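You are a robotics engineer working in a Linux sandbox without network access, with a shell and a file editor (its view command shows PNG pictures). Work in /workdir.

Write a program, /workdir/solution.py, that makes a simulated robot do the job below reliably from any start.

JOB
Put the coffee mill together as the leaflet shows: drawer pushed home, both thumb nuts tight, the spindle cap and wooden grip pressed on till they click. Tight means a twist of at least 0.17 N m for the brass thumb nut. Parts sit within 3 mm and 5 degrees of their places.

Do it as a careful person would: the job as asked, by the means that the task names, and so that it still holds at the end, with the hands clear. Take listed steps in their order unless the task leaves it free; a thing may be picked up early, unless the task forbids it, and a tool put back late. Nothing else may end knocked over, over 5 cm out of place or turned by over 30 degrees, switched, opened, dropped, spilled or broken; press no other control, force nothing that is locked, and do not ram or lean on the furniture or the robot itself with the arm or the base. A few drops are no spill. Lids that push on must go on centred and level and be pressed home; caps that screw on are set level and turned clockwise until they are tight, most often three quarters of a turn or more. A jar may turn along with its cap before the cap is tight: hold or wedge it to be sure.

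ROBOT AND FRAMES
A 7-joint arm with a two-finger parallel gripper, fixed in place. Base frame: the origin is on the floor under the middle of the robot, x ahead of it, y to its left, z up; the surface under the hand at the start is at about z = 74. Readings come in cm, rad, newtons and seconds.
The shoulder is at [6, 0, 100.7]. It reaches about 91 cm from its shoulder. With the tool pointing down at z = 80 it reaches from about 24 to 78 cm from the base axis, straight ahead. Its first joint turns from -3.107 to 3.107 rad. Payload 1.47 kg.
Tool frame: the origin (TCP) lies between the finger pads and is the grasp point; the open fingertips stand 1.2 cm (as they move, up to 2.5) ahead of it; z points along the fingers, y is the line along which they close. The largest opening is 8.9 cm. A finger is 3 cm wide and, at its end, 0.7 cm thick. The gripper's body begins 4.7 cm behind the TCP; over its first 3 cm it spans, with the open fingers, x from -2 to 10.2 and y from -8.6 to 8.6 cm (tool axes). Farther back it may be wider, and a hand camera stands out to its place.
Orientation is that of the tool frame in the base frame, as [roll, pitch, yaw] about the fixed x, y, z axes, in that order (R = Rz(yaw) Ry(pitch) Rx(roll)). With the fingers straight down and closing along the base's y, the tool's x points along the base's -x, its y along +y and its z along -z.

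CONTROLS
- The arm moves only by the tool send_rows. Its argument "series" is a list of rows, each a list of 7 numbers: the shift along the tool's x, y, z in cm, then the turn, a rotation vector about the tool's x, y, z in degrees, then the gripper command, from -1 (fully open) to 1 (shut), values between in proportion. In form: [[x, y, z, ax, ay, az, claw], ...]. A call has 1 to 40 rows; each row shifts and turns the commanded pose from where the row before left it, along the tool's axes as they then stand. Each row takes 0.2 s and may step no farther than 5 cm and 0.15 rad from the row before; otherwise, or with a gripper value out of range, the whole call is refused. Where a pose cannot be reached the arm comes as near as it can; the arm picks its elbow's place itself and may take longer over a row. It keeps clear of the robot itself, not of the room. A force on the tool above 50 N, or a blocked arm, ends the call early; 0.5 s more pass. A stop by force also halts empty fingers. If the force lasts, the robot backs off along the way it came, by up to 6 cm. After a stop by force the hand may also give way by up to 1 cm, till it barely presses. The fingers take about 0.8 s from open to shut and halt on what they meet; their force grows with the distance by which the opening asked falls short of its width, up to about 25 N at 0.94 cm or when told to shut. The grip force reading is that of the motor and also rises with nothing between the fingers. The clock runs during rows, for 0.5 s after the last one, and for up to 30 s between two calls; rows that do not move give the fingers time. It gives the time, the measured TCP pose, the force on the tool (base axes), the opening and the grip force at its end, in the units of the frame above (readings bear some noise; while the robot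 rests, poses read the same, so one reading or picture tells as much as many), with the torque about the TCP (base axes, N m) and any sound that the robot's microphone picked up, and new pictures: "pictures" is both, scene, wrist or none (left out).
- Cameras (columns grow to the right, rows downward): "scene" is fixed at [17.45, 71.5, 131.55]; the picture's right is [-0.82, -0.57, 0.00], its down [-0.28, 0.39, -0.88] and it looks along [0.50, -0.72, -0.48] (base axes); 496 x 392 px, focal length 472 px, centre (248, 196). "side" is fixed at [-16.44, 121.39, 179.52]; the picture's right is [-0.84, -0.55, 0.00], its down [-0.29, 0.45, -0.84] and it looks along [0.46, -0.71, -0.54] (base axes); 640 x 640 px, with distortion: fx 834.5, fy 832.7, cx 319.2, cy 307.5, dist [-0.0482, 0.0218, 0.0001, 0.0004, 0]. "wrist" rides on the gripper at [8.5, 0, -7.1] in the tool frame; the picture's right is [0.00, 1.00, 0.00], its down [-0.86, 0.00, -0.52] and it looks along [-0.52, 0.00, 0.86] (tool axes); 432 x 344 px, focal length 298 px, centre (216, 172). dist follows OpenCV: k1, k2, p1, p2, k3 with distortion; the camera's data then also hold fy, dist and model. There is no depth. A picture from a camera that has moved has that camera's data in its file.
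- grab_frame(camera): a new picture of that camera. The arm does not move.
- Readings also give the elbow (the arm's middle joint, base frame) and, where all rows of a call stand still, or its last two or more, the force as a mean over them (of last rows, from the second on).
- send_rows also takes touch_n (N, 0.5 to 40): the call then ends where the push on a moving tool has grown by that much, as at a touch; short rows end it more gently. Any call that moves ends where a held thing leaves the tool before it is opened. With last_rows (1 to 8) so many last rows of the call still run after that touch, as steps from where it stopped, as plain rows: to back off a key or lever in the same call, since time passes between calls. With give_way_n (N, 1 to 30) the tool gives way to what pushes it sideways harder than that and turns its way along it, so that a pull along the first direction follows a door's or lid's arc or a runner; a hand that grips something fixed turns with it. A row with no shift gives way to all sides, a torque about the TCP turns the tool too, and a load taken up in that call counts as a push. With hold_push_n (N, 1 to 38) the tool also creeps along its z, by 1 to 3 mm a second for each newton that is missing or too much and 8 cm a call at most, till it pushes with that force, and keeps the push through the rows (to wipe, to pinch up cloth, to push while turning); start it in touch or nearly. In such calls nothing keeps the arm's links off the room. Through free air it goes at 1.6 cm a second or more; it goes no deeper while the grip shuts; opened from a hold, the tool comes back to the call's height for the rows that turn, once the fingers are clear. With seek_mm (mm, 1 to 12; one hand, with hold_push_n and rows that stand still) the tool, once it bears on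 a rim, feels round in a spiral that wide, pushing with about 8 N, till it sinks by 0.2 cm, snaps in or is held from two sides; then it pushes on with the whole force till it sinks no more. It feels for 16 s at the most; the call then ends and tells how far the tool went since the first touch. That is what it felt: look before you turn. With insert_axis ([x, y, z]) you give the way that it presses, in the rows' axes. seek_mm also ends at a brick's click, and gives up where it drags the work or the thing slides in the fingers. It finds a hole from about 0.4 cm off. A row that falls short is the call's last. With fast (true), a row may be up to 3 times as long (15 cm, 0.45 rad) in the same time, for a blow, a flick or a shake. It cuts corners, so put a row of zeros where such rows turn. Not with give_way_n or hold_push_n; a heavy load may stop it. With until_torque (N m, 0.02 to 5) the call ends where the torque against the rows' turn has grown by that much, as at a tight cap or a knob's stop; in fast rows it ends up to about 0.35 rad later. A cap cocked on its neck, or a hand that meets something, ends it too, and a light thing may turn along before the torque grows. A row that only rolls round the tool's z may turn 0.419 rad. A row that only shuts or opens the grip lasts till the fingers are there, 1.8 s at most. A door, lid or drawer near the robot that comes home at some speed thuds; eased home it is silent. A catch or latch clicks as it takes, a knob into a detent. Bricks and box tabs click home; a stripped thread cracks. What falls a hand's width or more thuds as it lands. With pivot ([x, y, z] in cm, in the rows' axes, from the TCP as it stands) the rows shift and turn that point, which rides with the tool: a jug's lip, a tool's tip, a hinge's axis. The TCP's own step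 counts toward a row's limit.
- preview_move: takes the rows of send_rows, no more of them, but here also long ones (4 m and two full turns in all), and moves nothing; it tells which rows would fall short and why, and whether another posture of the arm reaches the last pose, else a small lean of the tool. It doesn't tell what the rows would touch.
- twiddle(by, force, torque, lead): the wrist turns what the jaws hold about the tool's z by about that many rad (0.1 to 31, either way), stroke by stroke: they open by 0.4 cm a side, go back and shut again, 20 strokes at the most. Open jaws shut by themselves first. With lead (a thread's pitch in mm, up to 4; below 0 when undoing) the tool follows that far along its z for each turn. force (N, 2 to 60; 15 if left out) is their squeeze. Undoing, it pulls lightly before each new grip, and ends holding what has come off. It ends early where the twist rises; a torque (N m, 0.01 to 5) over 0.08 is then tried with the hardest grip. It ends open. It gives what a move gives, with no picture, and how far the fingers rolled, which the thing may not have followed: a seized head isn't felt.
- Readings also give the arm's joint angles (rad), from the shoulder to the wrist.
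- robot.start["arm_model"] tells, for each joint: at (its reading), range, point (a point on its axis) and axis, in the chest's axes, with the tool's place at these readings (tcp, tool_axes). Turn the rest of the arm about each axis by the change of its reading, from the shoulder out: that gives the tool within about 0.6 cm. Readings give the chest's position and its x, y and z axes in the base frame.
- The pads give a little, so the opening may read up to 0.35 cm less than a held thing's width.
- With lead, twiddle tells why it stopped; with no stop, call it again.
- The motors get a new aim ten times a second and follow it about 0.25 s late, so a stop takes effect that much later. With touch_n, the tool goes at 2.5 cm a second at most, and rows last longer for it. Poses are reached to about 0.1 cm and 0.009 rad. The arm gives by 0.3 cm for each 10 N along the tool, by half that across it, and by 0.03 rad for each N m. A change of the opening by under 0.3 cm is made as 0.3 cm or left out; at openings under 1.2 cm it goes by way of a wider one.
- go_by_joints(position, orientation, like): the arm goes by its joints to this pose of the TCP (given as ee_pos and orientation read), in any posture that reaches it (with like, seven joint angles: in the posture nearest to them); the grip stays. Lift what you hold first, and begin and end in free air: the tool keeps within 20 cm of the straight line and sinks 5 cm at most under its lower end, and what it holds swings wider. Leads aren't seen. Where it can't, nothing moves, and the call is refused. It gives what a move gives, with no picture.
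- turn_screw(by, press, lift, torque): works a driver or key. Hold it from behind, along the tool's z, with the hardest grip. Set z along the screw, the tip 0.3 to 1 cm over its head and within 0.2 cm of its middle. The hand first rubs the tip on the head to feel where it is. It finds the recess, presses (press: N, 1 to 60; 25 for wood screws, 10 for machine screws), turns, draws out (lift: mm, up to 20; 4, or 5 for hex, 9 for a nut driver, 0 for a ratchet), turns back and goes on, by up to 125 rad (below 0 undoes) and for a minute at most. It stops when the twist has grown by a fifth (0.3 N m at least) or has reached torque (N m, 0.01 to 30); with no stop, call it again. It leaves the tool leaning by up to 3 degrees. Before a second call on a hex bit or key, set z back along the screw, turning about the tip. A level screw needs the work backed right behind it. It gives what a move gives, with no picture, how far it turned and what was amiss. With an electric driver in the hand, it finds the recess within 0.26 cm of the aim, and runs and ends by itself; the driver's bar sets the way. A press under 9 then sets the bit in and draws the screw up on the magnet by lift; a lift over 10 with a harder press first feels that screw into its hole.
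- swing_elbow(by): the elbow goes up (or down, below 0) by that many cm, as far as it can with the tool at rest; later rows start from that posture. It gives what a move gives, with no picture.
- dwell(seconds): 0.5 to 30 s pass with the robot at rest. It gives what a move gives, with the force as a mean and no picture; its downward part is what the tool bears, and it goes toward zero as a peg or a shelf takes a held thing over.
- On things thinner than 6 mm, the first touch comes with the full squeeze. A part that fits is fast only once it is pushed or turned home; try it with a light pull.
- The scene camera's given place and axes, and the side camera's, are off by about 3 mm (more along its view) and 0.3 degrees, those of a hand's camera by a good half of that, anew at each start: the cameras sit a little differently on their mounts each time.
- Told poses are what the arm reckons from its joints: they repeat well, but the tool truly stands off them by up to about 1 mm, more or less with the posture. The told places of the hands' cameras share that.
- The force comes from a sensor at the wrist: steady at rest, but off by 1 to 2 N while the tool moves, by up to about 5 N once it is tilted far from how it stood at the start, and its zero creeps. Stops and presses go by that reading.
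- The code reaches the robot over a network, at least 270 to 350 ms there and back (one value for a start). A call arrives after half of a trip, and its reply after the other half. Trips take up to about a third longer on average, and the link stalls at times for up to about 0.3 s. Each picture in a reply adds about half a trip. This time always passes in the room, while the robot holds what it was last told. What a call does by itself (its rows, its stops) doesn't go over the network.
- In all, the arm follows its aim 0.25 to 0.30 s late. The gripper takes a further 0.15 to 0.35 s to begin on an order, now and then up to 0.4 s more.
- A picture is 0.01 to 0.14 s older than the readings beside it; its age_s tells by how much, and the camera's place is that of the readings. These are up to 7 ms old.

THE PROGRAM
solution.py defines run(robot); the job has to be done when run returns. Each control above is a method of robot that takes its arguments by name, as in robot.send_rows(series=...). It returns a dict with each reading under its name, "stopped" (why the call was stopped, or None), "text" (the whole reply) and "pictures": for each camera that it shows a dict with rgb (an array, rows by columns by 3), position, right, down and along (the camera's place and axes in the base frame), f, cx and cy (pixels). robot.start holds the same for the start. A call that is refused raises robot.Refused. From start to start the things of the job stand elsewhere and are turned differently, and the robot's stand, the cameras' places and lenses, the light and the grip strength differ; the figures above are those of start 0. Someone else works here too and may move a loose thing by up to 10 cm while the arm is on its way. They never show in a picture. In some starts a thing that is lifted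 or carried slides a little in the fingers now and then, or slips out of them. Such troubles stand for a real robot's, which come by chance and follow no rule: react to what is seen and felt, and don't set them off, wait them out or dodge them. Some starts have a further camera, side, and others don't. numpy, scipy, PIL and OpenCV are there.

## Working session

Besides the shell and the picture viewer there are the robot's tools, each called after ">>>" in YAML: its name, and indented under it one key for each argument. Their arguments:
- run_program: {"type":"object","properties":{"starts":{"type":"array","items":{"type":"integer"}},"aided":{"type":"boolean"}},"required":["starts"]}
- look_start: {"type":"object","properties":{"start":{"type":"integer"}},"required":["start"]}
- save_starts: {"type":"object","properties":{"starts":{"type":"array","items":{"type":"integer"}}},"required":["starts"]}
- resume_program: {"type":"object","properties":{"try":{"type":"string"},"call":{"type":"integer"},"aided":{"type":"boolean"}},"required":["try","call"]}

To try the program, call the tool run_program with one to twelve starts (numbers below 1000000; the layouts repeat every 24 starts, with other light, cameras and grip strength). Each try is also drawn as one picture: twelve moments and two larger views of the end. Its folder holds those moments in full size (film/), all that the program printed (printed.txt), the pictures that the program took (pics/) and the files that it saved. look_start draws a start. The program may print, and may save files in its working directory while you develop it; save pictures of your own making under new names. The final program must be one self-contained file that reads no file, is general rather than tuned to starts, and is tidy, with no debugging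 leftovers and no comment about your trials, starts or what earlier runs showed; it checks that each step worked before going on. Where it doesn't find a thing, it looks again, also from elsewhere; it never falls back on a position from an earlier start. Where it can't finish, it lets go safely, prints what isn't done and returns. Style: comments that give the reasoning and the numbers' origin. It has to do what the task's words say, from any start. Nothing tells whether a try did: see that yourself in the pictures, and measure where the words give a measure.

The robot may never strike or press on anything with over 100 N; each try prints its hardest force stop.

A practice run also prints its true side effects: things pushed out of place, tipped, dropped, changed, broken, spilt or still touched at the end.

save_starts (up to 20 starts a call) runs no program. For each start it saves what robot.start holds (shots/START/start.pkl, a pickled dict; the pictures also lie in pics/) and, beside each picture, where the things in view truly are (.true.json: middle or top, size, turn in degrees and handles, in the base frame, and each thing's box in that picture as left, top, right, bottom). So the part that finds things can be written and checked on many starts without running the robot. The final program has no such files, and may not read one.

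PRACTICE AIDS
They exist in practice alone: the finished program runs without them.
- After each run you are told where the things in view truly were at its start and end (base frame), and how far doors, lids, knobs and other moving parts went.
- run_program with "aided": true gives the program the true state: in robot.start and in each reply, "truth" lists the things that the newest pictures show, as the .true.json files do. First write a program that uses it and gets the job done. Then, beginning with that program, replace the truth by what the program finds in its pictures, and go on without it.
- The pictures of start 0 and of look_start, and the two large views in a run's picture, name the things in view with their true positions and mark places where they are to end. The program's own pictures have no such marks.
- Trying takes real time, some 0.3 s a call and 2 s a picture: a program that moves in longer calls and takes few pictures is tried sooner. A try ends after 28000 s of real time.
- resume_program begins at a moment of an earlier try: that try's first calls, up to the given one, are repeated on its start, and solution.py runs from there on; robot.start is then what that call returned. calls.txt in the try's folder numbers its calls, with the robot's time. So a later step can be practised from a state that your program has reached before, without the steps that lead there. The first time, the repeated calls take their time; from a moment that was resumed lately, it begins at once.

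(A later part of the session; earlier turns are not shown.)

```bash
cd /workdir; cat src/c_shapes.py src/d_view.py
```

```text
# ---------------------------------------------------------------- solid models

def box(x0, x1, y0, y1):
    return np.array([[x0, y0], [x1, y0], [x1, y1], [x0, y1]], float)


def arc(radius, x=0.0, y=0.0, start=0.0, end=352.5, count=48):
    angles = np.radians(np.linspace(start, end, count))
    return np.c_[x + radius * np.cos(angles), y + radius * np.sin(angles)]


def tube(inner, outer, top, foot=0.0):
    return box(inner, outer, foot, top)


def around(loop, spacing):
    """Walk round an anticlockwise loop.  Gives its corners with the outward
    normals before and after them, and evenly spread points with their normal."""
    sides = np.roll(loop, -1, 0) - loop
    normals = unit(sides[:, ::-1] * [1, -1])
    ends = np.cumsum(length(sides))
    count = max(12, int(ends[-1] / spacing))
    along = (np.arange(count) + 0.5) * ends[-1] / count
    side = np.searchsorted(ends, along)
    points = loop[side] + sides[side] - unit(sides[side]) * (ends[side] - along)[:, None]
    return (loop, np.roll(normals, 1, 0), normals), (points, normals[side])


class Solid:
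    """A flat outline with holes, either drawn along z between two heights or,
    without heights, turned round z.  Loops run anticlockwise.  A dark solid
    takes up room but shows no edges."""

    def __init__(self, outline, heights=None, holes=(), at=np.eye(4), dark=False):
        self.loops = [np.array(outline, float)] + [hole[::-1] for hole in holes]
        self.heights, self.at, self.back, self.dark = heights, at, inverse(at), dark
        low, high = self.loops[0].min(0), self.loops[0].max(0)
        if heights:
            self.bounds = np.array([[*low, heights[0]], [*high, heights[1]]])
        else:
            self.bounds = np.array([[-high[0], -high[0], low[1]], [high[0], high[0], high[1]]])
        self.middle = carry(at, self.bounds.mean(0))
        self.radius = length(self.bounds[1] - self.bounds[0]) / 2
        self.cell = max(0.02, (high - low).max() / 400)
        self.corner = low - 1.5
        self.cells = np.ceil((high - low + 3) / self.cell).astype(int)

    @cached_property
    def table(self):
        """The signed distance to the outline on a fine grid."""
        mask = np.zeros(self.cells[::-1], np.uint8)
        drawn = [[loop for loop in self.loops]] + ([] if self.heights else [[self.loops[0] * [-1, 1]]])
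        for loops in drawn:     # a turned outline is mirrored, so that its axis is no surface
            cv2.fillPoly(mask, [np.int32((loop - self.corner) / self.cell * 16) for loop in loops], 1, shift=4)
        outside, inside = (cv2.distanceTransform(m, cv2.DIST_L2, 0) for m in (1 - mask, mask))
        return np.where(mask, 1 - inside, outside) * np.float32(self.cell)

    def distance(self, points):
        """Signed distance of points that are given in the solid's own frame."""
        x, y, z = points[..., 0], points[..., 1], points[..., 2]
        u, v = (x, y) if self.heights else (np.hypot(x, y), z)
        u, v = (u - self.corner[0]) / self.cell, (v - self.corner[1]) / self.cell
        i, j = np.clip(u, 0, self.cells[0] - 1), np.clip(v, 0, self.cells[1] - 1)
        flat = self.table[(j + 0.5).astype(int), (i + 0.5).astype(int)] + np.hypot(u - i, v - j) * self.cell
        if not self.heights:
            return flat
        beyond = np.maximum(self.heights[0] - z, z - self.heights[1])
        return np.where((flat > 0) & (beyond > 0), np.hypot(flat, beyond), np.maximum(flat, beyond))

    def blocks(self, points, eye):
        """Which lines from points to an eye pass through the solid."""
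        points, eye = carry(self.back, points), carry(self.back, eye)
        rays = unit(eye - points) + 1e-9
        cuts = (self.bounds[:, None] - points) / rays
        enter = np.maximum(cuts.min(0).max(1), 0.2)
        leave = np.minimum(cuts.max(0).min(1), length(eye - points))
        hit = leave > enter
        if hit.any():
            enter, inside = enter[hit, None], (leave - enter)[hit, None]
            along = enter + inside * np.linspace(0.03, 0.97, int(np.clip(inside.max() / 0.2, 4, 32)))
            hit[hit] = self.distance(points[hit, None] + along[..., None] * rays[hit, None]).min(1) < -0.015
        return hit

    def edges(self, spacing):
        """Bits of edge: place, direction and the normals of the two faces that
        meet there.  Round faces count as many narrow flat ones."""
        bits = []

        def add(*vectors):
            bits.append(np.stack(np.broadcast_arrays(*vectors), -2).reshape(-1, 4, 3))

        def level(flat, z):
            return np.c_[flat, np.full(len(flat), z)]

        def spun(flat, angles):
            r, z = np.moveaxis(np.atleast_2d(flat)[:, None], -1, 0)
            return np.stack(np.broadcast_arrays(r * np.cos(angles), r * np.sin(angles), z), -1)

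        for loop in self.loops:
            (corners, before, after), (points, normals) = around(loop, spacing)
            if self.heights:
                for z, face in zip(self.heights, (-Z, Z)):
                    add(level(points, z), np.cross(Z, level(normals, 0)), level(normals, 0), face)
                for z in np.arange(self.heights[0] + spacing / 2, self.heights[1], spacing):
                    add(level(corners, z), Z, level(before, 0), level(after, 0))
                continue
            for corner, a, b in zip(corners, before, after):
                if corner[0] > 0:
                    angles = np.linspace(0, 2 * np.pi, max(12, int(6.3 * corner[0] / spacing)), False)
                    add(spun(corner, angles), spun([1, 0], angles + np.pi / 2), spun(a, angles), spun(b, angles))
            keep = (points[:, 0] > 0.01) & (np.abs(normals[:, 0]) > 0.05)
            points, normals, angles = points[keep], normals[keep], np.radians(np.arange(0, 360, 10))
            add(spun(points, angles), spun(normals[:, ::-1] * [-1, 1], angles),
                spun(normals, angles - np.radians(5)), spun(normals, angles + np.radians(5)))
        bits = np.concatenate(bits) @ self.at[:3, :3].T
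        bits[:, 0] += self.at[:3, 3]
        return bits


class Shape:
    """Solids that move as one."""

    def __init__(self, *solids):
        self.solids = solids
        corners = np.concatenate([carry(s.at, list(itertools.product(*s.bounds.T))) for s in solids])
        self.bounds = np.array([corners.min(0), corners.max(0)])
        self.middle = self.bounds.mean(0)
        self.size = (self.bounds[1] - self.bounds[0]).max() / 2
        self.radius = length(corners - self.middle).max()
        self.spacing = float(np.clip(self.size / 16, 0.14, 0.4))

    def distance(self, points):
        return np.min([s.distance(carry(s.back, points)) for s in self.solids], 0)

    @cached_property
    def edges(self):
        """The bits of edge that lie on the surface, and which of them are creases.
        A ring of points round a crease is far from half buried."""
        bits = np.concatenate([solid.edges(self.spacing) for solid in self.solids if not solid.dark])
        ring = arc(0.12, start=11.25, end=348.75, count=16)
        buried = (self.distance(bits[:, None, 0] + ring[:, :1] * bits[:, None, 2] + ring[:, 1:] * np.cross(
            bits[:, 1], bits[:, 2])[:, None]) < 0).mean(1)
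        sharp = angle_between(bits[:, 2], bits[:, 3]) > 35
        keep = (buried < 0.85) & ~(sharp & (np.abs(buried - 0.5) < 0.05))
        bevelled = sharp & (buried < 0.45)      # a bevel of 0.5 mm moves the edge that shows inward
        bits[bevelled, 0] -= 0.02 * (bits[bevelled, 2] + bits[bevelled, 3])
        return bits[keep], sharp[keep], buried[keep] > 0.55

    @cached_property
    def skin(self):
        """Points spread over the surface, one to each cell of a grid."""
        points = self.edges[0][:, 0]
        return points[np.unique(np.round(points / (3 * self.spacing)), axis=0, return_index=True)[1]]

    @cached_property
    def core(self):
        """Points inside: whichever way it is seen, their pixels show this shape."""
        points = np.random.default_rng(0).uniform(*self.bounds, (4000, 3))
        return points[self.distance(points) < -0.04][:120]


def lathe(*outline):
    return Shape(Solid(outline))


@lru_cache(maxsize=32)
def fingers(opening, grow=0.0):
    """Both fingers as the wrist camera sees them, made larger by `grow`."""
    tip = finger_reach(opening) + grow
    outline = np.array([[-grow, tip], [-grow, tip - 9], [3.0 + grow, tip - 9],
                        [1.2 + grow, tip - 4.3], [0.7 + grow, tip]]) + [opening / 2, 0]
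    upright = turn(Z, 90) @ turn(X, 90)
    return Shape(*(Solid(outline, (-1.4 - grow, 1.4 + grow), at=turn(Z, side) @ upright) for side in (0, 180)))


def post(x, y, radius, top, foot=0.0, dark=False):
    return Solid(tube(0, radius, top, foot), at=shift(x, y), dark=dark)


# The models' sizes were measured in close pictures and between the fingers.  A
# part's frame has its origin under its axis, z up as it sits in the mill.  The
# mill's x points to the right as seen from its front, and its y to the back.
STUD = 6.8                      # the studs stand this far to either side of the spindle
BOLT = [(0, 9), (0.3, 9), (0.3, 14.2), (0.35, 14.3), (0.35, 15.7), (0.2, 15.9), (0, 15.9)]
MILL = Shape(
    Solid(box(-8.8, 8.8, -8.25, 7.75), (0, 1.15)),
    Solid([(-7.8, -6.5), (-4.8, -6.5), (-4.8, 5.3), (4.8, 5.3), (4.8, -6.5), (7.8, -6.5),
           (7.8, 6.5), (-7.8, 6.5)], (1.15, 5.4)),
    Solid(box(-7.8, 7.8, -6.5, 6.5), (5.4, 9.0), holes=[arc(2.6)]),
    Solid(tube(2.3, 4.3, 9.3, 9.0)),
    Solid([(1.7, 5.5), (2.9, 5.5), (2.9, 9.1), (2.3, 9.1), (2.3, 7.8), (1.7, 7.8)], dark=True),
    Solid(tube(0.52, 0.82, 7.6, 6.0)),
    Solid(BOLT, at=shift(STUD)), Solid(BOLT, at=shift(-STUD)))
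DRAWER = Shape(
    Solid(box(-4.62, 4.62, 0, 11.3), (0, 0.4)),
    Solid([(-4.62, 0), (-4.14, 0), (-4.14, 10.82), (4.14, 10.82), (4.14, 0), (4.62, 0),
           (4.62, 11.3), (-4.62, 11.3)], (0.4, 4.0)),
    Solid(box(-5.4, 5.4, -1, 0), (0.05, 4.8)),
    Solid([(0, 0), (0.5, 0), (0.5, 1.2), (1.0, 1.2), (1.0, 2.0), (0.6, 2.2), (0, 2.2)],
          at=shift(0, -1, 2.4) @ turn(X, 90)))
BURR = lathe(*tube(1.52, 2.1, 2.6))
SPINDLE = Shape(
    Solid([(0, 0), (0.4, 0), (0.4, 1.45), (1.0, 1.45), (1.3, 1.8), (0.9, 4.35), (0.4, 4.35), (0.4, 10.4),
           (0.3, 10.4), (0.3, 13.15), (0.2, 13.3), (0, 13.3)]),
    Solid(arc(0.4, start=30, end=330, count=6), (10.4, 12.0)))
SPINDLE_END = lathe((0, 9), (0.38, 9), (0.38, 12), (0.3, 12), (0.3, 13.15), (0.2, 13.3), (0, 13.3))
SPRING = lathe(*tube(0.54, 0.82, 1.95))
COLLAR = lathe(*tube(0.46, 1.1, 0.8))
PILLAR = lathe(*tube(0.37, 0.8, 4.7))
HOPPER = lathe((2.15, 0), (2.65, 0), (2.65, 1.1), (3.4, 1.35), (4.15, 1.8), (4.8, 2.4), (5.28, 3.2), (5.57, 4.22),
               (5.22, 4.22), (4.85, 3.2), (4.4, 2.5), (3.8, 1.9), (3.1, 1.45), (2.15, 1.12))
BRIDGE = Shape(Solid(box(-8, 8, -1.1, 1.1), (0, 0.8), holes=[arc(0.73), arc(0.38, STUD), arc(0.38, -STUD)]))
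BUSH = lathe((0.42, 0), (0.65, 0), (0.65, 0.8), (1.2, 0.8), (1.2, 1.5), (0.42, 1.5))
NUT = lathe((0.33, 0), (0.7, 0), (0.7, 0.4), (1.22, 0.4), (1.22, 1.4), (0.33, 1.4))
KNOB = 3.35                     # from the middle of a lid's round edge to its knob
LID = Shape(
    Solid(arc(5.55, 0, 0, 12.3, 167.7, 24), (0.35, 0.72)),
    Solid(arc(5.1, 0, 0, 15, 165, 24), (0, 0.35)),
    Solid([(0, 0.7), (0.72, 0.7), (0.72, 2.0), (0.45, 2.27), (0, 2.27)], at=shift(0, KNOB)))
WHEEL = lathe(*tube(0.5, 2.0, 0.8))
WASHER = lathe(*tube(0.5, 1.4, 0.4))
THROW = 8.5                     # from the crank's hub to its pin
CRANK = Shape(
    Solid(tube(0.38, 1.2, 1.36)),
    Solid(box(1.0, THROW - 0.5, -0.57, 0.57), (0.55, 1.2)),
    Solid([(0, 0), (0.8, 0), (0.8, 1.3), (0.32, 1.3), (0.32, 3.05), (0.2, 3.2), (0, 3.2)], at=shift(THROW)))
CAP = lathe((0.33, 0), (0.9, 0), (0.9, 1.2), (0.68, 1.5), (0.36, 1.73), (0, 1.8), (0, 1.2), (0.33, 1.2))
GRIP = lathe((0.36, 0), (0.95, 0), (0.95, 1.55), (1.38, 2.2), (1.42, 2.8), (1.38, 3.4), (1.0, 3.9), (0.6, 4.0),
             (0, 4.0), (0, 2.4), (0.36, 2.4))

# The parts are laid out on two green boards; the left one has pegs, pedestals
# and two rails.  Green on green shows no edges to speak of.
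BOARD = 0.8
SLAB = Solid(np.concatenate([arc(0.8, x * 14.7, y * 12.7, a, a + 90, 5) for x, y, a in
                             ((1, 1, 0), (-1, 1, 90), (-1, -1, 180), (1, -1, 270))]), (0, BOARD))
LEFT_BOARD = Shape(
    SLAB, Solid(tube(0.45, 0.95, 2.2), at=shift(6, -10.5), dark=True),
    post(-0.5, -6.5, 0.7, 1.4, dark=True), post(-7, -8, 1.0, 1.4, dark=True),
    *(post(x, y, 0.32, 1.9, dark=True) for x, y in ((-0.5, 10.5), (-0.5, 5), (-0.5, -1), (-6.5, -1), (-0.5, -6.5), (-7, -8))),
    *(Solid(box(-14.6, -10.4, y - 0.4, y + 0.4), (0, 1.6), dark=True) for y in (-3.5, 3.5)))
RIGHT_BOARD = Shape(SLAB, post(-11.5, 9, 0.8, 1.5, dark=True), post(-11.5, 9, 0.32, 1.85, dark=True))
# The leaflet is an A3 sheet that leans back at 60 degrees on a stand behind the right board.
LEAFLET = Shape(Solid([(-0.2, 0), (18.5, 0), (15.6, 27.2)], (-21.2, 21.2), at=turn(X, 90)))


# ---------------------------------------------------------------- pictures

class Thing:
    """A shape at a pose; the pose is None while nobody knows where it is."""

    def __init__(self, shape, pose=None):
        self.shape, self.pose = shape, pose

    @property
    def middle(self):
        return carry(self.pose, self.shape.middle)

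    def distance(self, points):
        return self.shape.distance(carry(inverse(self.pose), points))


def told_camera(picture):
    pose = shift(*picture["position"])
    pose[:3, :3] = Rotation.from_matrix(
        np.transpose([picture["right"], picture["down"], picture["along"]])).as_matrix()
    return pose


class Lens:
    """Where the wrist camera is told to sit on the hand, by how much it is off,
    and how it renders the table's colour."""

    def __init__(self, picture, tool):
        self.mount = inverse(tool) @ told_camera(picture)
        self.error = np.eye(4)
        self.table_tint = np.zeros(3)


class View:
    """One picture of the wrist camera, with its sharp edges."""

    BINS = 8                    # edge directions that the coarse search tells apart
    TWIST = 2.5                 # an edge that is 23 degrees askew counts as 2 px away

    def __init__(self, picture, lens, opening):
        self.rgb, self.lens, self.opening = picture["rgb"], lens, opening
        self.told = told_camera(picture)
        self.focal = picture["f"]
        self.centre = np.array([picture["cx"], picture["cy"]]) - 0.5
        self.size = np.array(self.rgb.shape[1::-1])
        self.tool = self.told @ inverse(lens.mount)

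    @property
    def camera(self):
        return self.told @ self.lens.error

    def project(self, points):
        """Pixels of points, and their depths."""
        camera = self.camera
        local = (points - camera[:3, 3]) @ camera[:3, :3]
        depth = np.maximum(local[..., 2], 1e-3)
        return self.centre + self.focal * local[..., :2] / depth[..., None], depth

    def across(self, points, directions):
        """For bits of edge: the unit normal in the picture, and by how many
        pixels they move along it for a shift by 1 cm along x, y and z."""
        camera = self.camera
        sight = points - camera[:3, 3]
        plane = np.cross(sight, directions)
        local = plane @ camera[:3, :2]
        scale = np.maximum(length(local), 1e-9)[..., None]
        return local / scale, plane / scale * self.focal / (sight @ camera[:3, 2])[..., None]

    def framed(self, pixels):
        return ((pixels > 3) & (pixels < self.size - 4)).all(-1)

    @cached_property
    def open_area(self):
        """The pixels that the fingers leave free, less the picture's rim."""
        mask = np.pad(np.ones(self.size[::-1] - 2, np.uint8), 1)
        for finger in fingers(round(self.opening, 1), 0.15).solids:
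            corners = np.array([(*c, z) for c in finger.loops[0] for z in finger.heights])
            pixels = self.project(carry(self.tool @ finger.at, corners))[0]
            cv2.fillConvexPoly(mask, cv2.convexHull(np.int32(np.clip(pixels, -9000, 9000))), 0)
        return mask.astype(bool)

    def area_beside(self, things):
        """The open pixels that are well clear of these things."""
        free = self.open_area.astype(np.uint8)
        for thing in things:
            pixels, depth = self.project(carry(thing.pose, thing.shape.skin))
            if depth.max() > 5:
                hull = cv2.convexHull(np.int32(pixels[depth > 5]))
                cv2.polylines(cv2.fillConvexPoly(free, hull, 0), [hull], True, 0, 4)
        return free.astype(bool)

    def pick(self, image, pixels):
        u, v = np.moveaxis(np.clip(pixels + 0.5, 0, self.size - 1).astype(int), -1, 0)
        return image[v, u]

    def shows(self, points):
        pixels = self.project(points)[0]
        return self.framed(pixels) & self.pick(self.open_area, pixels)

    def on_level(self, pixels, z):
        """The points at a height that pixels show."""
        camera = self.camera
        rays = np.c_[(pixels - self.centre) / self.focal, np.ones(len(pixels))] @ camera[:3, :3].T
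        return camera[:3, 3] + rays * (z - camera[2, 3]) / np.minimum(rays[:, 2:], -0.05)

    def tint(self, pixels):
        """Colours as the logarithms of red to green, of blue to green and of the
        brightness, less those of the table: the camera's cast and gain drop out."""
        red, green, blue = np.moveaxis(np.log(self.pick(self.rgb, pixels) + 8.0), -1, 0)
        return np.stack([red - green, blue - green, (red + green + blue) / 3], -1) - self.lens.table_tint

    @cached_property
    def edges(self):
        """Sharp edges to a fraction of a pixel, with their unit normals.  Shadows
        and the table's grain are soft, so they fail the test for a narrow peak."""
        smooth = cv2.GaussianBlur(self.rgb.astype(np.float32), (0, 0), 0.7)
        dx, dy = (cv2.Scharr(smooth, -1, *order, scale=1 / 32) for order in ((1, 0), (0, 1)))
        xx, xy, yy = ((a * b).mean(2) for a, b in ((dx, dx), (dx, dy), (dy, dy)))
        angle = np.arctan2(2 * xy, xx - yy) / 2
        strength = np.sqrt((xx + yy + np.hypot(xx - yy, 2 * xy)) / 2)
        v, u = np.nonzero(strength > max(2.0, 2.5 * np.median(strength)))
        pixels, peak = np.c_[u, v], strength[v, u]
        normals = np.c_[np.cos(angle[v, u]), np.sin(angle[v, u])]
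        far_back, back, front, far_front = (ndimage.map_coordinates(
            strength, (pixels + step * normals).T[::-1], order=1, mode="nearest") for step in (-2.5, -1, 1, 2.5))
        keep = (peak >= back) & (peak > front) & (np.minimum(far_back, far_front) < 0.55 * peak)
        offset = (back - front)[keep] / (2 * (back + front - 2 * peak)[keep])
        return pixels[keep] + offset[:, None] * normals[keep], normals[keep]

    def keyed(self, pixels, normals):
        """Pixels with two more coordinates for the edge's direction, whichever side is dark."""
        x, y = normals.T
        return np.c_[pixels, self.TWIST * (x * x - y * y), self.TWIST * 2 * x * y]

    @cached_property
    def tree(self):
        return cKDTree(self.keyed(*self.edges))

    def bin_of(self, normals):
        return np.arctan2(normals[..., 1], normals[..., 0]) / np.pi * self.BINS

    @cached_property
    def gaps(self):
        """For each direction, the distance to the next such edge in quarter pixels."""
        pixels, normals = self.edges
        maps = np.ones((self.BINS, *self.size[::-1]), np.uint8)
        for number, plane in enumerate(maps):
            u, v = np.clip(pixels + 0.5, 0, self.size - 1).astype(int)[
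                np.abs(wrap(self.bin_of(normals) - number, self.BINS)) < 0.9].T
            plane[v, u] = 0
            plane[:] = np.minimum(4 * cv2.distanceTransform(plane, cv2.DIST_L2, 3), 255)
        return maps

    def outline(self, thing, others=(), held=False):
        """The numbers of a thing's bits of edge that should show in this picture."""
        bits = thing.shape.edges[0]
        numbers = np.nonzero(facing(thing.shape, carry(inverse(thing.pose), self.camera[:3, 3])))[0]
        points = carry(thing.pose, bits[numbers, 0])
        if held:                # it lies between the fingers, not behind them
            others = [*others, Thing(fingers(round(self.opening, 1)), self.tool)]
        numbers = numbers[self.framed(self.project(points)[0]) if held else self.shows(points)]
        points = carry(thing.pose, bits[numbers, 0] + 0.04 * (bits[numbers, 2] + bits[numbers, 3]))
        return numbers[~hidden(points, self.camera[:3, 3], [thing, *others])]

    def sweep(self, shape, pose, offsets, held=False):
        """A quick and rough score for a shape at a pose, shifted by each of many offsets."""
        camera = self.camera
        bits = shape.edges[0][facing(shape, carry(inverse(pose), camera[:3, 3]))]
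        bits = bits[::len(bits) // 80 + 1]
        points = carry(pose, bits[:, 0])
        bins = np.round(self.bin_of(self.across(points, bits[:, 1] @ pose[:3, :3].T)[0])).astype(int) % self.BINS
        local = np.float32(camera[:3, :3].T @ (points - camera[:3, 3]).T)[:, :, None] + np.float32(
            camera[:3, :3].T @ offsets.T)[:, None]
        scale = np.float32(self.focal) / np.maximum(local[2], 1e-3)
        u, v = (np.clip(local[k] * scale + np.float32(self.centre[k] + 0.5), 0, self.size[k] - 1).astype(int)
                for k in (0, 1))
        gaps = self.gaps[bins[:, None], v, u] / (4 * scale)
        shown = self.open_area[v, u] | held & (v > 0) & (v < self.size[1] - 1)
        return np.where(shown, 1 / (1 + (gaps / 0.18) ** 2), 0.25).mean(0)     # an edge 1.8 mm off counts half

    def match(self, thing, numbers, reach):
        """Pair bits of a thing's edge with the picture's edges.  Gives their places,
        their motion as in `across`, the pixels by which they miss, and their length in pixels."""
        bits = thing.shape.edges[0][numbers]
        points, directions = carry(thing.pose, bits[:, 0]), bits[:, 1] @ thing.pose[:3, :3].T
        pixels = self.project(points)[0]
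        normals, motion = self.across(points, directions)
        _, found = self.tree.query(self.keyed(pixels, normals), distance_upper_bound=np.hypot(reach, 2.2))
        lost = found == self.tree.n
        miss = np.sum((self.edges[0][np.where(lost, 0, found)] - pixels) * normals, 1)
        span = length(self.project(points + thing.shape.spacing * directions)[0] - pixels)
        return points, motion, np.where(lost, 99.0, miss), span


def hidden(points, eye, things):
    """Which points lie behind one of the things."""
    behind = np.zeros(len(points), bool)
    if not len(points):
        return behind
    middle = points.mean(0)
    spread, sight = length(points - middle).max(), eye - middle

    def in_line(centre, radius):
        along = np.clip((centre - middle) @ sight / (sight @ sight), 0, 1)
        return length(middle + along * sight - centre) < radius + spread * (1 - along) + 0.5

    for thing in things:
        if in_line(thing.middle, thing.shape.radius):
            back = inverse(thing.pose)
            for solid in thing.shape.solids:
                if in_line(carry(thing.pose, solid.middle), solid.radius):
                    behind |= solid.blocks(carry(back, points), carry(back, eye))
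    return behind


def facing(shape, eye):
    """Which bits of edge show toward an eye: creases with a face turned to it
    (both faces, in a hollow), and the outlines of round faces."""
    bits, sharp, hollow = shape.edges
    first, second = (np.einsum("nk,...nk->...n", bits[:, face], eye[..., None, :] - bits[:, 0]) > 0 for face in (2, 3))
    return np.where(sharp, first | second, (first != second) & ~hollow)


def weights(miss, span, reach):
    """Tukey's weights; each 4 px of edge count as one reading that is good to half a pixel."""
    return np.clip(1 - (miss / reach) ** 2, 0, 1) ** 2 * span


LOOSE = (3, 3, 3, 60, 60, 60)   # how far a pose may be off: cm along x, y, z and degrees round them
STANDING = (3, 3, 0.001, 0.001, 0.001, 60)


def fit(thing, views, others=(), doubt=LOOSE, axes=np.eye(4), reaches=(5, 3, 2, 1.5), held=False, pivot=None):
    """Move a thing till its edges lie on those in the pictures, and give its
    score.  `doubt` tells how far its present pose may be off, along `axes`."""
    frame = np.kron(np.eye(2), axes[:3, :3])
    prior = frame @ np.diag(np.r_[doubt[:3], np.radians(doubt[3:])] ** -2.0) @ frame.T
    pivot = thing.shape.middle if pivot is None else pivot
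    gone = np.zeros(6)
    for number, reach in enumerate(reaches):
        if number % 2 == 0:
            shown = [view.outline(thing, others, held) for view in views]
        for _ in range(3):
            about = carry(thing.pose, pivot)
            matrix, pull = prior.copy(), -prior @ gone
            for view, numbers in zip(views, shown):
                points, motion, miss, span = view.match(thing, numbers, reach)
                slope = np.c_[motion, np.cross(points - about, motion)]
                weighted = slope.T * weights(miss, span, reach) / max(1, reach / 1.5) ** 2
                matrix += weighted @ slope
                pull += weighted @ miss
            step = np.linalg.solve(matrix, pull)
            thing.pose = nudge(step, about) @ thing.pose
            gone += step
    return score(thing, views, others, held)


def score(thing, views, others=(), held=False):
    """The share of a thing's visible edges that the pictures show within about
    a pixel.  Little visible edge proves little: 10 px more count as missed."""
    found, total = 0.0, 10.0
    for view in views:
        _, _, miss, span = view.match(thing, view.outline(thing, others, held), 2.5)
        found += np.sum(span * np.exp(-(miss / 1.2) ** 2))
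        total += span.sum()
    return found / total


def calibrate(lens, views, things, others=()):
    """Find how the camera sits on its mount, together with the poses of large
    things that stand flat on the table and show from many sides.  The task puts
    the mount's error at about 2 mm and 0.2 degrees."""
    doubt = np.r_[[0.2] * 3, np.radians([0.2] * 3), np.tile([3, 3, 0.001, 1e-5, 1e-5, 1], len(things))]
    gone = np.zeros(len(doubt))
    gone[:6] = np.r_[lens.error[:3, 3], rotation_vector(lens.error)]
    shown = [(view, number, view.outline(thing, [t for t in others if t is not thing]))
             for view in views for number, thing in enumerate(things)]
    for reach in (6, 5, 4, 3, 3, 2, 2, 1.5, 1.5):
        matrix, pull = np.diag(doubt ** -2.0), -gone / doubt ** 2
        for view, number, numbers in shown:
            points, motion, miss, span = view.match(things[number], numbers, reach)
            camera = view.camera
            slope = np.zeros((len(points), len(doubt)))
            slope[:, :6] = -np.c_[motion @ camera[:3, :3], np.cross(points - camera[:3, 3], motion) @ camera[:3, :3]]
            slope[:, 6 + 6 * number:12 + 6 * number] = np.c_[motion, np.cross(points - things[number].middle, motion)]
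            # The edges of one picture share the arm's error, so together they count for less.
            weighted = slope.T * weights(miss, span, reach) / 20
            matrix += weighted @ slope
            pull += weighted @ miss
        step = np.linalg.solve(matrix, pull)
        gone += step
        lens.error = lens.error @ nudge(step[:6])
        for thing, own in zip(things, step[6:].reshape(-1, 6)):
            thing.pose = nudge(own, thing.middle) @ thing.pose
```

```bash
cd /workdir; cat src/e_find.py
```

```text
# ---------------------------------------------------------------- finding things

# Ranges of View.tint for each kind of surface: lowest and highest of its three numbers.
GREEN = (-0.55, -0.05, -0.7), (-0.25, 0.2, 0.7)
BLACK = (-0.6, -0.1, -9), (0.05, 0.6, -0.85)
STEEL = (-0.6, 0.13, -1.6), (-0.08, 0.6, 1.2)
DULL_STEEL = (-0.6, -0.15, -1.8), (-0.05, 0.6, -0.05)   # it mirrors the board or the table
BRASS = (-0.35, -3, -1.8), (0.32, -0.1, 1.2)
PALE_BRASS = (-0.35, -3, -1.8), (0.13, -0.05, 1.2)
BRONZE = (0.12, -1.2, -1.8), (0.5, -0.1, 1.2)
RED = (0.36, -0.1, -1.2), (1.2, 0.5, 1.0)
OAK = (-0.1, -0.18, -1.2), (0.1, 0.18, 0.8)
WOOD = (-0.15, -0.4, -1.5), (0.25, 0.15, 0.7)

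GRID = np.stack(np.meshgrid(np.arange(24, 97, 0.5), np.arange(-80, 80, 0.5), indexing="ij"), -1)    # over the table


def within(tints, colour):
    return ((tints > colour[0]) & (tints < colour[1])).all(-1)


def lattice(reach, step, first=X, second=Y):
    """Offsets that fill a disc."""
    line = np.arange(-(reach // step), reach // step + 0.5) * step
    offsets = (line[:, None, None] * first + line[:, None] * second).reshape(-1, 3)
    return offsets[length(offsets) <= reach + 1e-6]


def tilt_of(pose):
    return float(angle_between(pose[:3, 2], Z))


class Part(Thing):
    """A part of the mill, with the places where the fingers can pinch it.  It looks the
    same at `spins` turns round its axis (0: at every turn), and with `flips` also
    upside down.  Fallen over, it leans by `lies` degrees."""

    def __init__(self, name, shape, colour, pinches, spins=0, flips=False, lies=90):
        super().__init__(shape)
        self.name, self.colour, self.pinches = name, colour, tuple(pinches)
        self.spins, self.flips, self.lies = spins, flips, lies
        self.last = None        # where it was last known to be
        self.seat = None        # its place in the mill's frame, once it is on the mill

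    def lose(self):
        self.last, self.pose, self.seat = self.middle, None, None

    def alike(self, pose):
        """The poses that can't be told from this one."""
        sides = [np.eye(4)] + self.flips * [turn(Y, 180, self.shape.middle)]
        return np.array([pose @ turn(Z, yaw) @ side for side in sides for yaw in range(0, 360, 360 // (self.spins or 24))])

    def likelihood(self, pose):
        """Most parts stand upright, or nearly so on a board's edge; few lean oddly."""
        tilt = min(tilt_of(pose), 180 - tilt_of(pose)) if self.flips else tilt_of(pose)
        return 1.0 if tilt < 20 else 0.95 if abs(tilt - self.lies) < 15 else 0.85

    def attitudes(self, upright):
        """Turns to try in a search, so close together that no edge is over 3 mm off."""
        step = min(20, np.degrees(0.6 / self.shape.size))

        def angles(span):
            return np.linspace(0, span, int(np.ceil(span / step)), False)

        if self.spins:
            sides = [(X, 0)] if upright else [(X, 90), (X, -90), (X, 180), (X, 155), (Y, 90), (Y, -90), (Y, 168)]
            return [turn(Z, yaw) @ turn(*side) for side in sides for yaw in angles(360 / self.spins)]
        if upright:             # a wide part may stand with one side on a board's edge
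            return [np.eye(4)] + [turn(Z, yaw) @ turn(Y, 11) for yaw in range(0, 360, 30) if 1.9 < self.shape.bounds[1, 0]]
        tilts = np.r_[angles(90)[1:], 90, [] if self.flips else 180 - angles(90)]
        return [turn(Z, yaw / max(0.02, np.sin(np.radians(tilt)))) @ turn(Y, tilt)
                for tilt in tilts for yaw in angles(360 * max(0.02, np.sin(np.radians(tilt))))]


def colour_share(views, colours, z, things=()):
    """For each point of the grid at a height, the share of pictures that show it in
    one of these colours, and the number of pictures that show it past the things."""
    points = np.dstack([GRID, np.full(GRID.shape[:2], z)])
    right, seen = np.zeros(GRID.shape[:2]), np.zeros(GRID.shape[:2])
    for view in views:
        pixels = view.project(points)[0]
        shown, tints = view.pick(view.area_beside(things), pixels), view.tint(pixels)
        seen += shown
        right += shown & np.any([within(tints, colour) for colour in colours], 0)
    return right / np.maximum(seen, 1), seen


def patches(mask, least):
    """The grid points of each patch that covers so many square cm, the largest first."""
    labels, count = ndimage.label(ndimage.binary_opening(mask, iterations=2))
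    found = [GRID[labels == number + 1] for number in range(count)]
    return sorted((np.float32(patch) for patch in found if len(patch) / 4 > least), key=len, reverse=True)


def learn_table_tint(lens, views):
    """Most of what the pictures show is the table, whose wood is redder than green and greener than blue."""
    lens.table_tint = np.zeros(3)
    points = np.c_[GRID[::4, ::4].reshape(-1, 2), np.full(GRID[::4, ::4, 0].size, TABLE)]
    tints = np.concatenate([view.tint(view.project(points[view.shows(points)])[0]) for view in views])
    lens.table_tint = np.median(tints[tints[:, 0] - tints[:, 1] > 0.2], 0)


def find_boards(views):
    """The two largest green patches, the left one first."""
    green = patches(colour_share(views, [GREEN], TABLE + BOARD)[0] > 0.3, 300)[:2]
    if len(green) < 2:
        raise Trouble("the two boards with the parts are not in sight")
    boards = []
    for shape, patch in zip((LEFT_BOARD, RIGHT_BOARD), sorted(green, key=lambda patch: -patch[:, 1].mean())):
        middle, _, yaw = cv2.minAreaRect(patch)
        boards.append(Thing(shape, shift(*middle, TABLE) @ turn(Z, wrap(yaw, 90))))
        fit(boards[-1], nearest_views(views, boards[-1].middle, 9), doubt=STANDING, reaches=(12, 8, 5, 3))
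    return boards


def find_leaflet(views, board):
    """The leaflet's foot runs along the far edge of the right board."""
    pose, offsets = shift(*board.pose[:2, 3], TABLE) @ shift(16.3, -3), lattice(6, 0.3)
    scores = sum(view.sweep(LEAFLET, pose, offsets) for view in nearest_views(views, pose[:3, 3] + 8 * Z, 5))
    return Thing(LEAFLET, shift(*offsets[scores.argmax()]) @ pose)


def find_clutter(views, things):
    """Things such as cloths that have no part in the job: patches in neither the table's
    nor the boards' colour, and larger than any part.  Each is boxed in 4 cm high."""
    share, seen = colour_share(views, [OAK, GREEN], TABLE + 1, things)
    foreign = ndimage.gaussian_filter(np.float32((share < 0.3) & (seen > 0)), 2.5) > 0.6
    outlines = [cv2.convexHull(patch)[:, 0] for patch in patches(foreign, 160)]
    return [Thing(Shape(Solid(outline, (0, 4))), shift(z=TABLE)) for outline in outlines]


def find_mill(views):
    """The mill has the only wide black disc; its edges then tell how it is turned."""
    disc = np.float32(length(np.dstack(np.mgrid[-8:9, -8:9])) < 8.5)
    blackness = cv2.filter2D(colour_share(views, [BLACK], TABLE + 9.3)[0], -1, disc / disc.sum())
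    place = np.array([*GRID.reshape(-1, 2)[blackness.argmax()], TABLE])
    views, offsets = nearest_views(views, place + 9 * Z, 7), lattice(1.5, 0.3)
    scores = np.array([sum(view.sweep(MILL, shift(*place) @ turn(Z, yaw), offsets) for view in views)
                       for yaw in range(0, 180, 3)])
    yaw, offset = np.unravel_index(scores.argmax(), scores.shape)
    mill = Thing(MILL, shift(*place + offsets[offset]) @ turn(Z, 3 * yaw))
    if face_front(mill, views) < 0.35:
        raise Trouble("the mill is not in sight")
    return mill


def face_front(mill, views):
    """Only the drawer's opening and the wider foot tell the mill's front from its back."""
    other = Thing(MILL, mill.pose @ turn(Z, 180))
    scores = [fit(thing, views, doubt=STANDING, reaches=(8, 5, 3, 2)) for thing in (mill, other)]
    if scores[1] > scores[0]:
        mill.pose = other.pose
    return max(scores)


def nearest_views(views, point, count):
    """The pictures that look most nearly at a point."""
    return sorted(views, key=lambda view: angle_between(point - view.camera[:3, 3], view.camera[:3, 2])
                  + 30 * ~view.shows(point))[:count]


def seeds(part, views, things, z, homes, count):
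    """Places at a height where sharp edges crowd that have the part's colour on one side
    and belong to none of the things known.  Those near one of its likely homes come first."""
    crowd, seen = np.zeros(GRID.shape[:2]), np.zeros(GRID.shape[:2])
    boards = [thing for thing in things if SLAB in thing.shape.solids]
    for view in views:
        free = view.area_beside(thing for thing in things if thing not in boards and thing.middle[2] > z - 1.2)
        pixels, normals = view.edges
        keep = view.pick(free, pixels) & (within(view.tint(pixels + 2 * normals), part.colour)
                                                       | within(view.tint(pixels - 2 * normals), part.colour))
        points = view.on_level(pixels[keep], z)
        for board in boards:
            points = points[np.abs(SLAB.distance(carry(inverse(board.pose), points) * [1, 1, 0] + 0.4 * Z) - 0.1) > 0.49]
        crowd += np.histogram2d(*points[:, :2].T, [np.r_[line, 99] - 0.25 for line in (GRID[:, 0, 0], GRID[0, :, 1])],
                                weights=view.project(points)[1] / view.focal)[0]
        seen += view.shows(np.dstack([GRID, np.full(GRID.shape[:2], z)]))
    size = min(part.shape.size, 4.5)
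    crowd = ndimage.gaussian_filter(crowd / (seen + 0.5), 1.4 * size)
    peaks = (crowd == ndimage.maximum_filter(crowd, int(3 * size) | 1)) & (crowd > 0.003)
    away = np.min([length(GRID[peaks] - home[:2]) for home in homes], 0)
    return [np.array([*place, z]) for place in GRID[peaks][np.argsort(-crowd[peaks] / (1 + (away / 28) ** 4))[:count]]]


def colour_of(thing, views, others):
    tints = [np.zeros((0, 3))]
    for view in views:
        points = carry(thing.pose, thing.shape.core)
        points = points[view.shows(points)]
        tints.append(view.tint(view.project(points[~hidden(points, view.camera[:3, 3], others)])[0]))
    tints = np.concatenate(tints)
    return np.median(tints, 0) if len(tints) else np.full(3, 9.0)


def belief(part, pose, views, others):
    """The score of a pose.  It counts for nothing in the wrong colour, inside something or in mid air."""
    guess = Thing(part.shape, pose)
    views, skin = nearest_views(views, guess.middle, 5), carry(pose, part.shape.skin)
    near = [other for other in others if length(other.middle - guess.middle) < other.shape.radius + part.shape.radius + 1]
    gap = min([skin[:, 2].min() - TABLE] + [other.distance(skin).min() for other in near])
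    if abs(gap) > 0.7 or not within(colour_of(guess, views, others), part.colour):
        return 0.0
    return score(guess, views, others) * part.likelihood(pose) * (1 - 0.5 * gap ** 2)


def best_shift(shape, pose, views, offsets, held=False):
    scores = np.mean([view.sweep(shape, pose, offsets, held) for view in views], 0)
    return scores.max(), shift(*offsets[scores.argmax()]) @ pose


def first(pair):
    return pair[0]


def guesses(part, seed, views, upright):
    """The poses near a seed that the pictures speak for most."""
    size = part.shape.size
    views, offsets = nearest_views(views, seed, 4), lattice(0.7 + 0.9 * size, 0.2 + 0.025 * size)
    found = []
    for attitude in part.attitudes(upright):
        height = -carry(attitude, part.shape.skin - part.shape.middle)[:, 2].min()
        pose = shift(*seed + (height - 0.9) * Z) @ attitude @ shift(*-part.shape.middle)
        found.append(best_shift(part.shape, pose, views[:2 if size > 4 else 1], offsets))
    best = []
    for _, pose in sorted(found, key=first)[-10:]:
        # One picture leaves the distance open: slide along its line of sight till the others agree.
        sight = unit(carry(pose, part.shape.middle) - views[0].camera[:3, 3])
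        worth, pose = best_shift(part.shape, pose, views, np.arange(-2, 2.1, 0.2)[:, None] * sight)
        best.append((worth * part.likelihood(pose), pose))
    return best


def climb(shape, pose, views):
    """Better a guess in steps that are wide enough to get past a neighbouring edge."""
    cube = 0.2 * np.array(list(itertools.product(range(-3, 4), repeat=3)))
    step = min(12, np.degrees(0.4 / shape.size))
    worth, pose = best_shift(shape, pose, views, cube)
    for _ in range(4):
        middle = carry(pose, shape.middle)
        turned = max((best_shift(shape, turn(axis, sign * step, middle) @ pose, views, cube[length(cube) < 0.45])
                      for axis in (X, Y, Z) for sign in (1, -1)), key=first)
        if turned[0] < worth + 0.005:
            break
        worth, pose = turned
    return pose


def locate(part, views, others, places, upright, fits=6):
    """Search pictures for a part at some places, upright or in all other attitudes.
    Gives the best score and its pose."""
    best = 0.0, None
    for _, pose in sorted((guess for seed in places for guess in guesses(part, seed, views, upright)), key=first)[::-1][:fits]:
        nearest = nearest_views(views, carry(pose, part.shape.middle), 5)
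        guess = Thing(part.shape, climb(part.shape, pose, nearest[:4]))
        fit(guess, nearest, others, (1, 1, 0.3, 15, 15, 15), reaches=(4, 2.5, 2, 1.5))
        best = max(best, (belief(part, guess.pose, views, others), guess.pose), key=first)
        if best[0] > 0.75:
            break
    return best


SURE, FAIR = 0.64, 0.42         # true fits score 0.6 to 0.9; a wrong shape on a real thing gets up to 0.55


def find_parts(parts, views, things, homes, levels=(TABLE + 1.5,)):
    """Give each of these parts its pose, if the pictures show it.  The clear cases
    are settled first, so that a doubtful one can't take the place of another part."""
    things, hopes = list(things), {part: (0.0, None) for part in parts}

    def settle(part, least):
        if hopes[part][0] > least:
            hopes[part] = belief(part, hopes[part][1], views, things), hopes[part][1]
        if hopes[part][0] > least:
            part.pose = hopes.pop(part)[1]
            things.append(part)

    for upright, least in ((True, SURE), (True, SURE - 0.08), (False, SURE)):
        for part in list(hopes):
            count = int(np.clip((28 if upright else 12) / part.shape.size, 3, 14))
            places = [seed for z in levels for seed in seeds(part, views, things, z, homes, count)]
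            hopes[part] = max(hopes[part], locate(part, views, things, places, upright), key=first)
            settle(part, least if part.shape.size > 4 else SURE)    # a long outline seldom fits by chance
    for part in sorted(hopes, key=lambda part: -hopes[part][0]):
        settle(part, FAIR)
```

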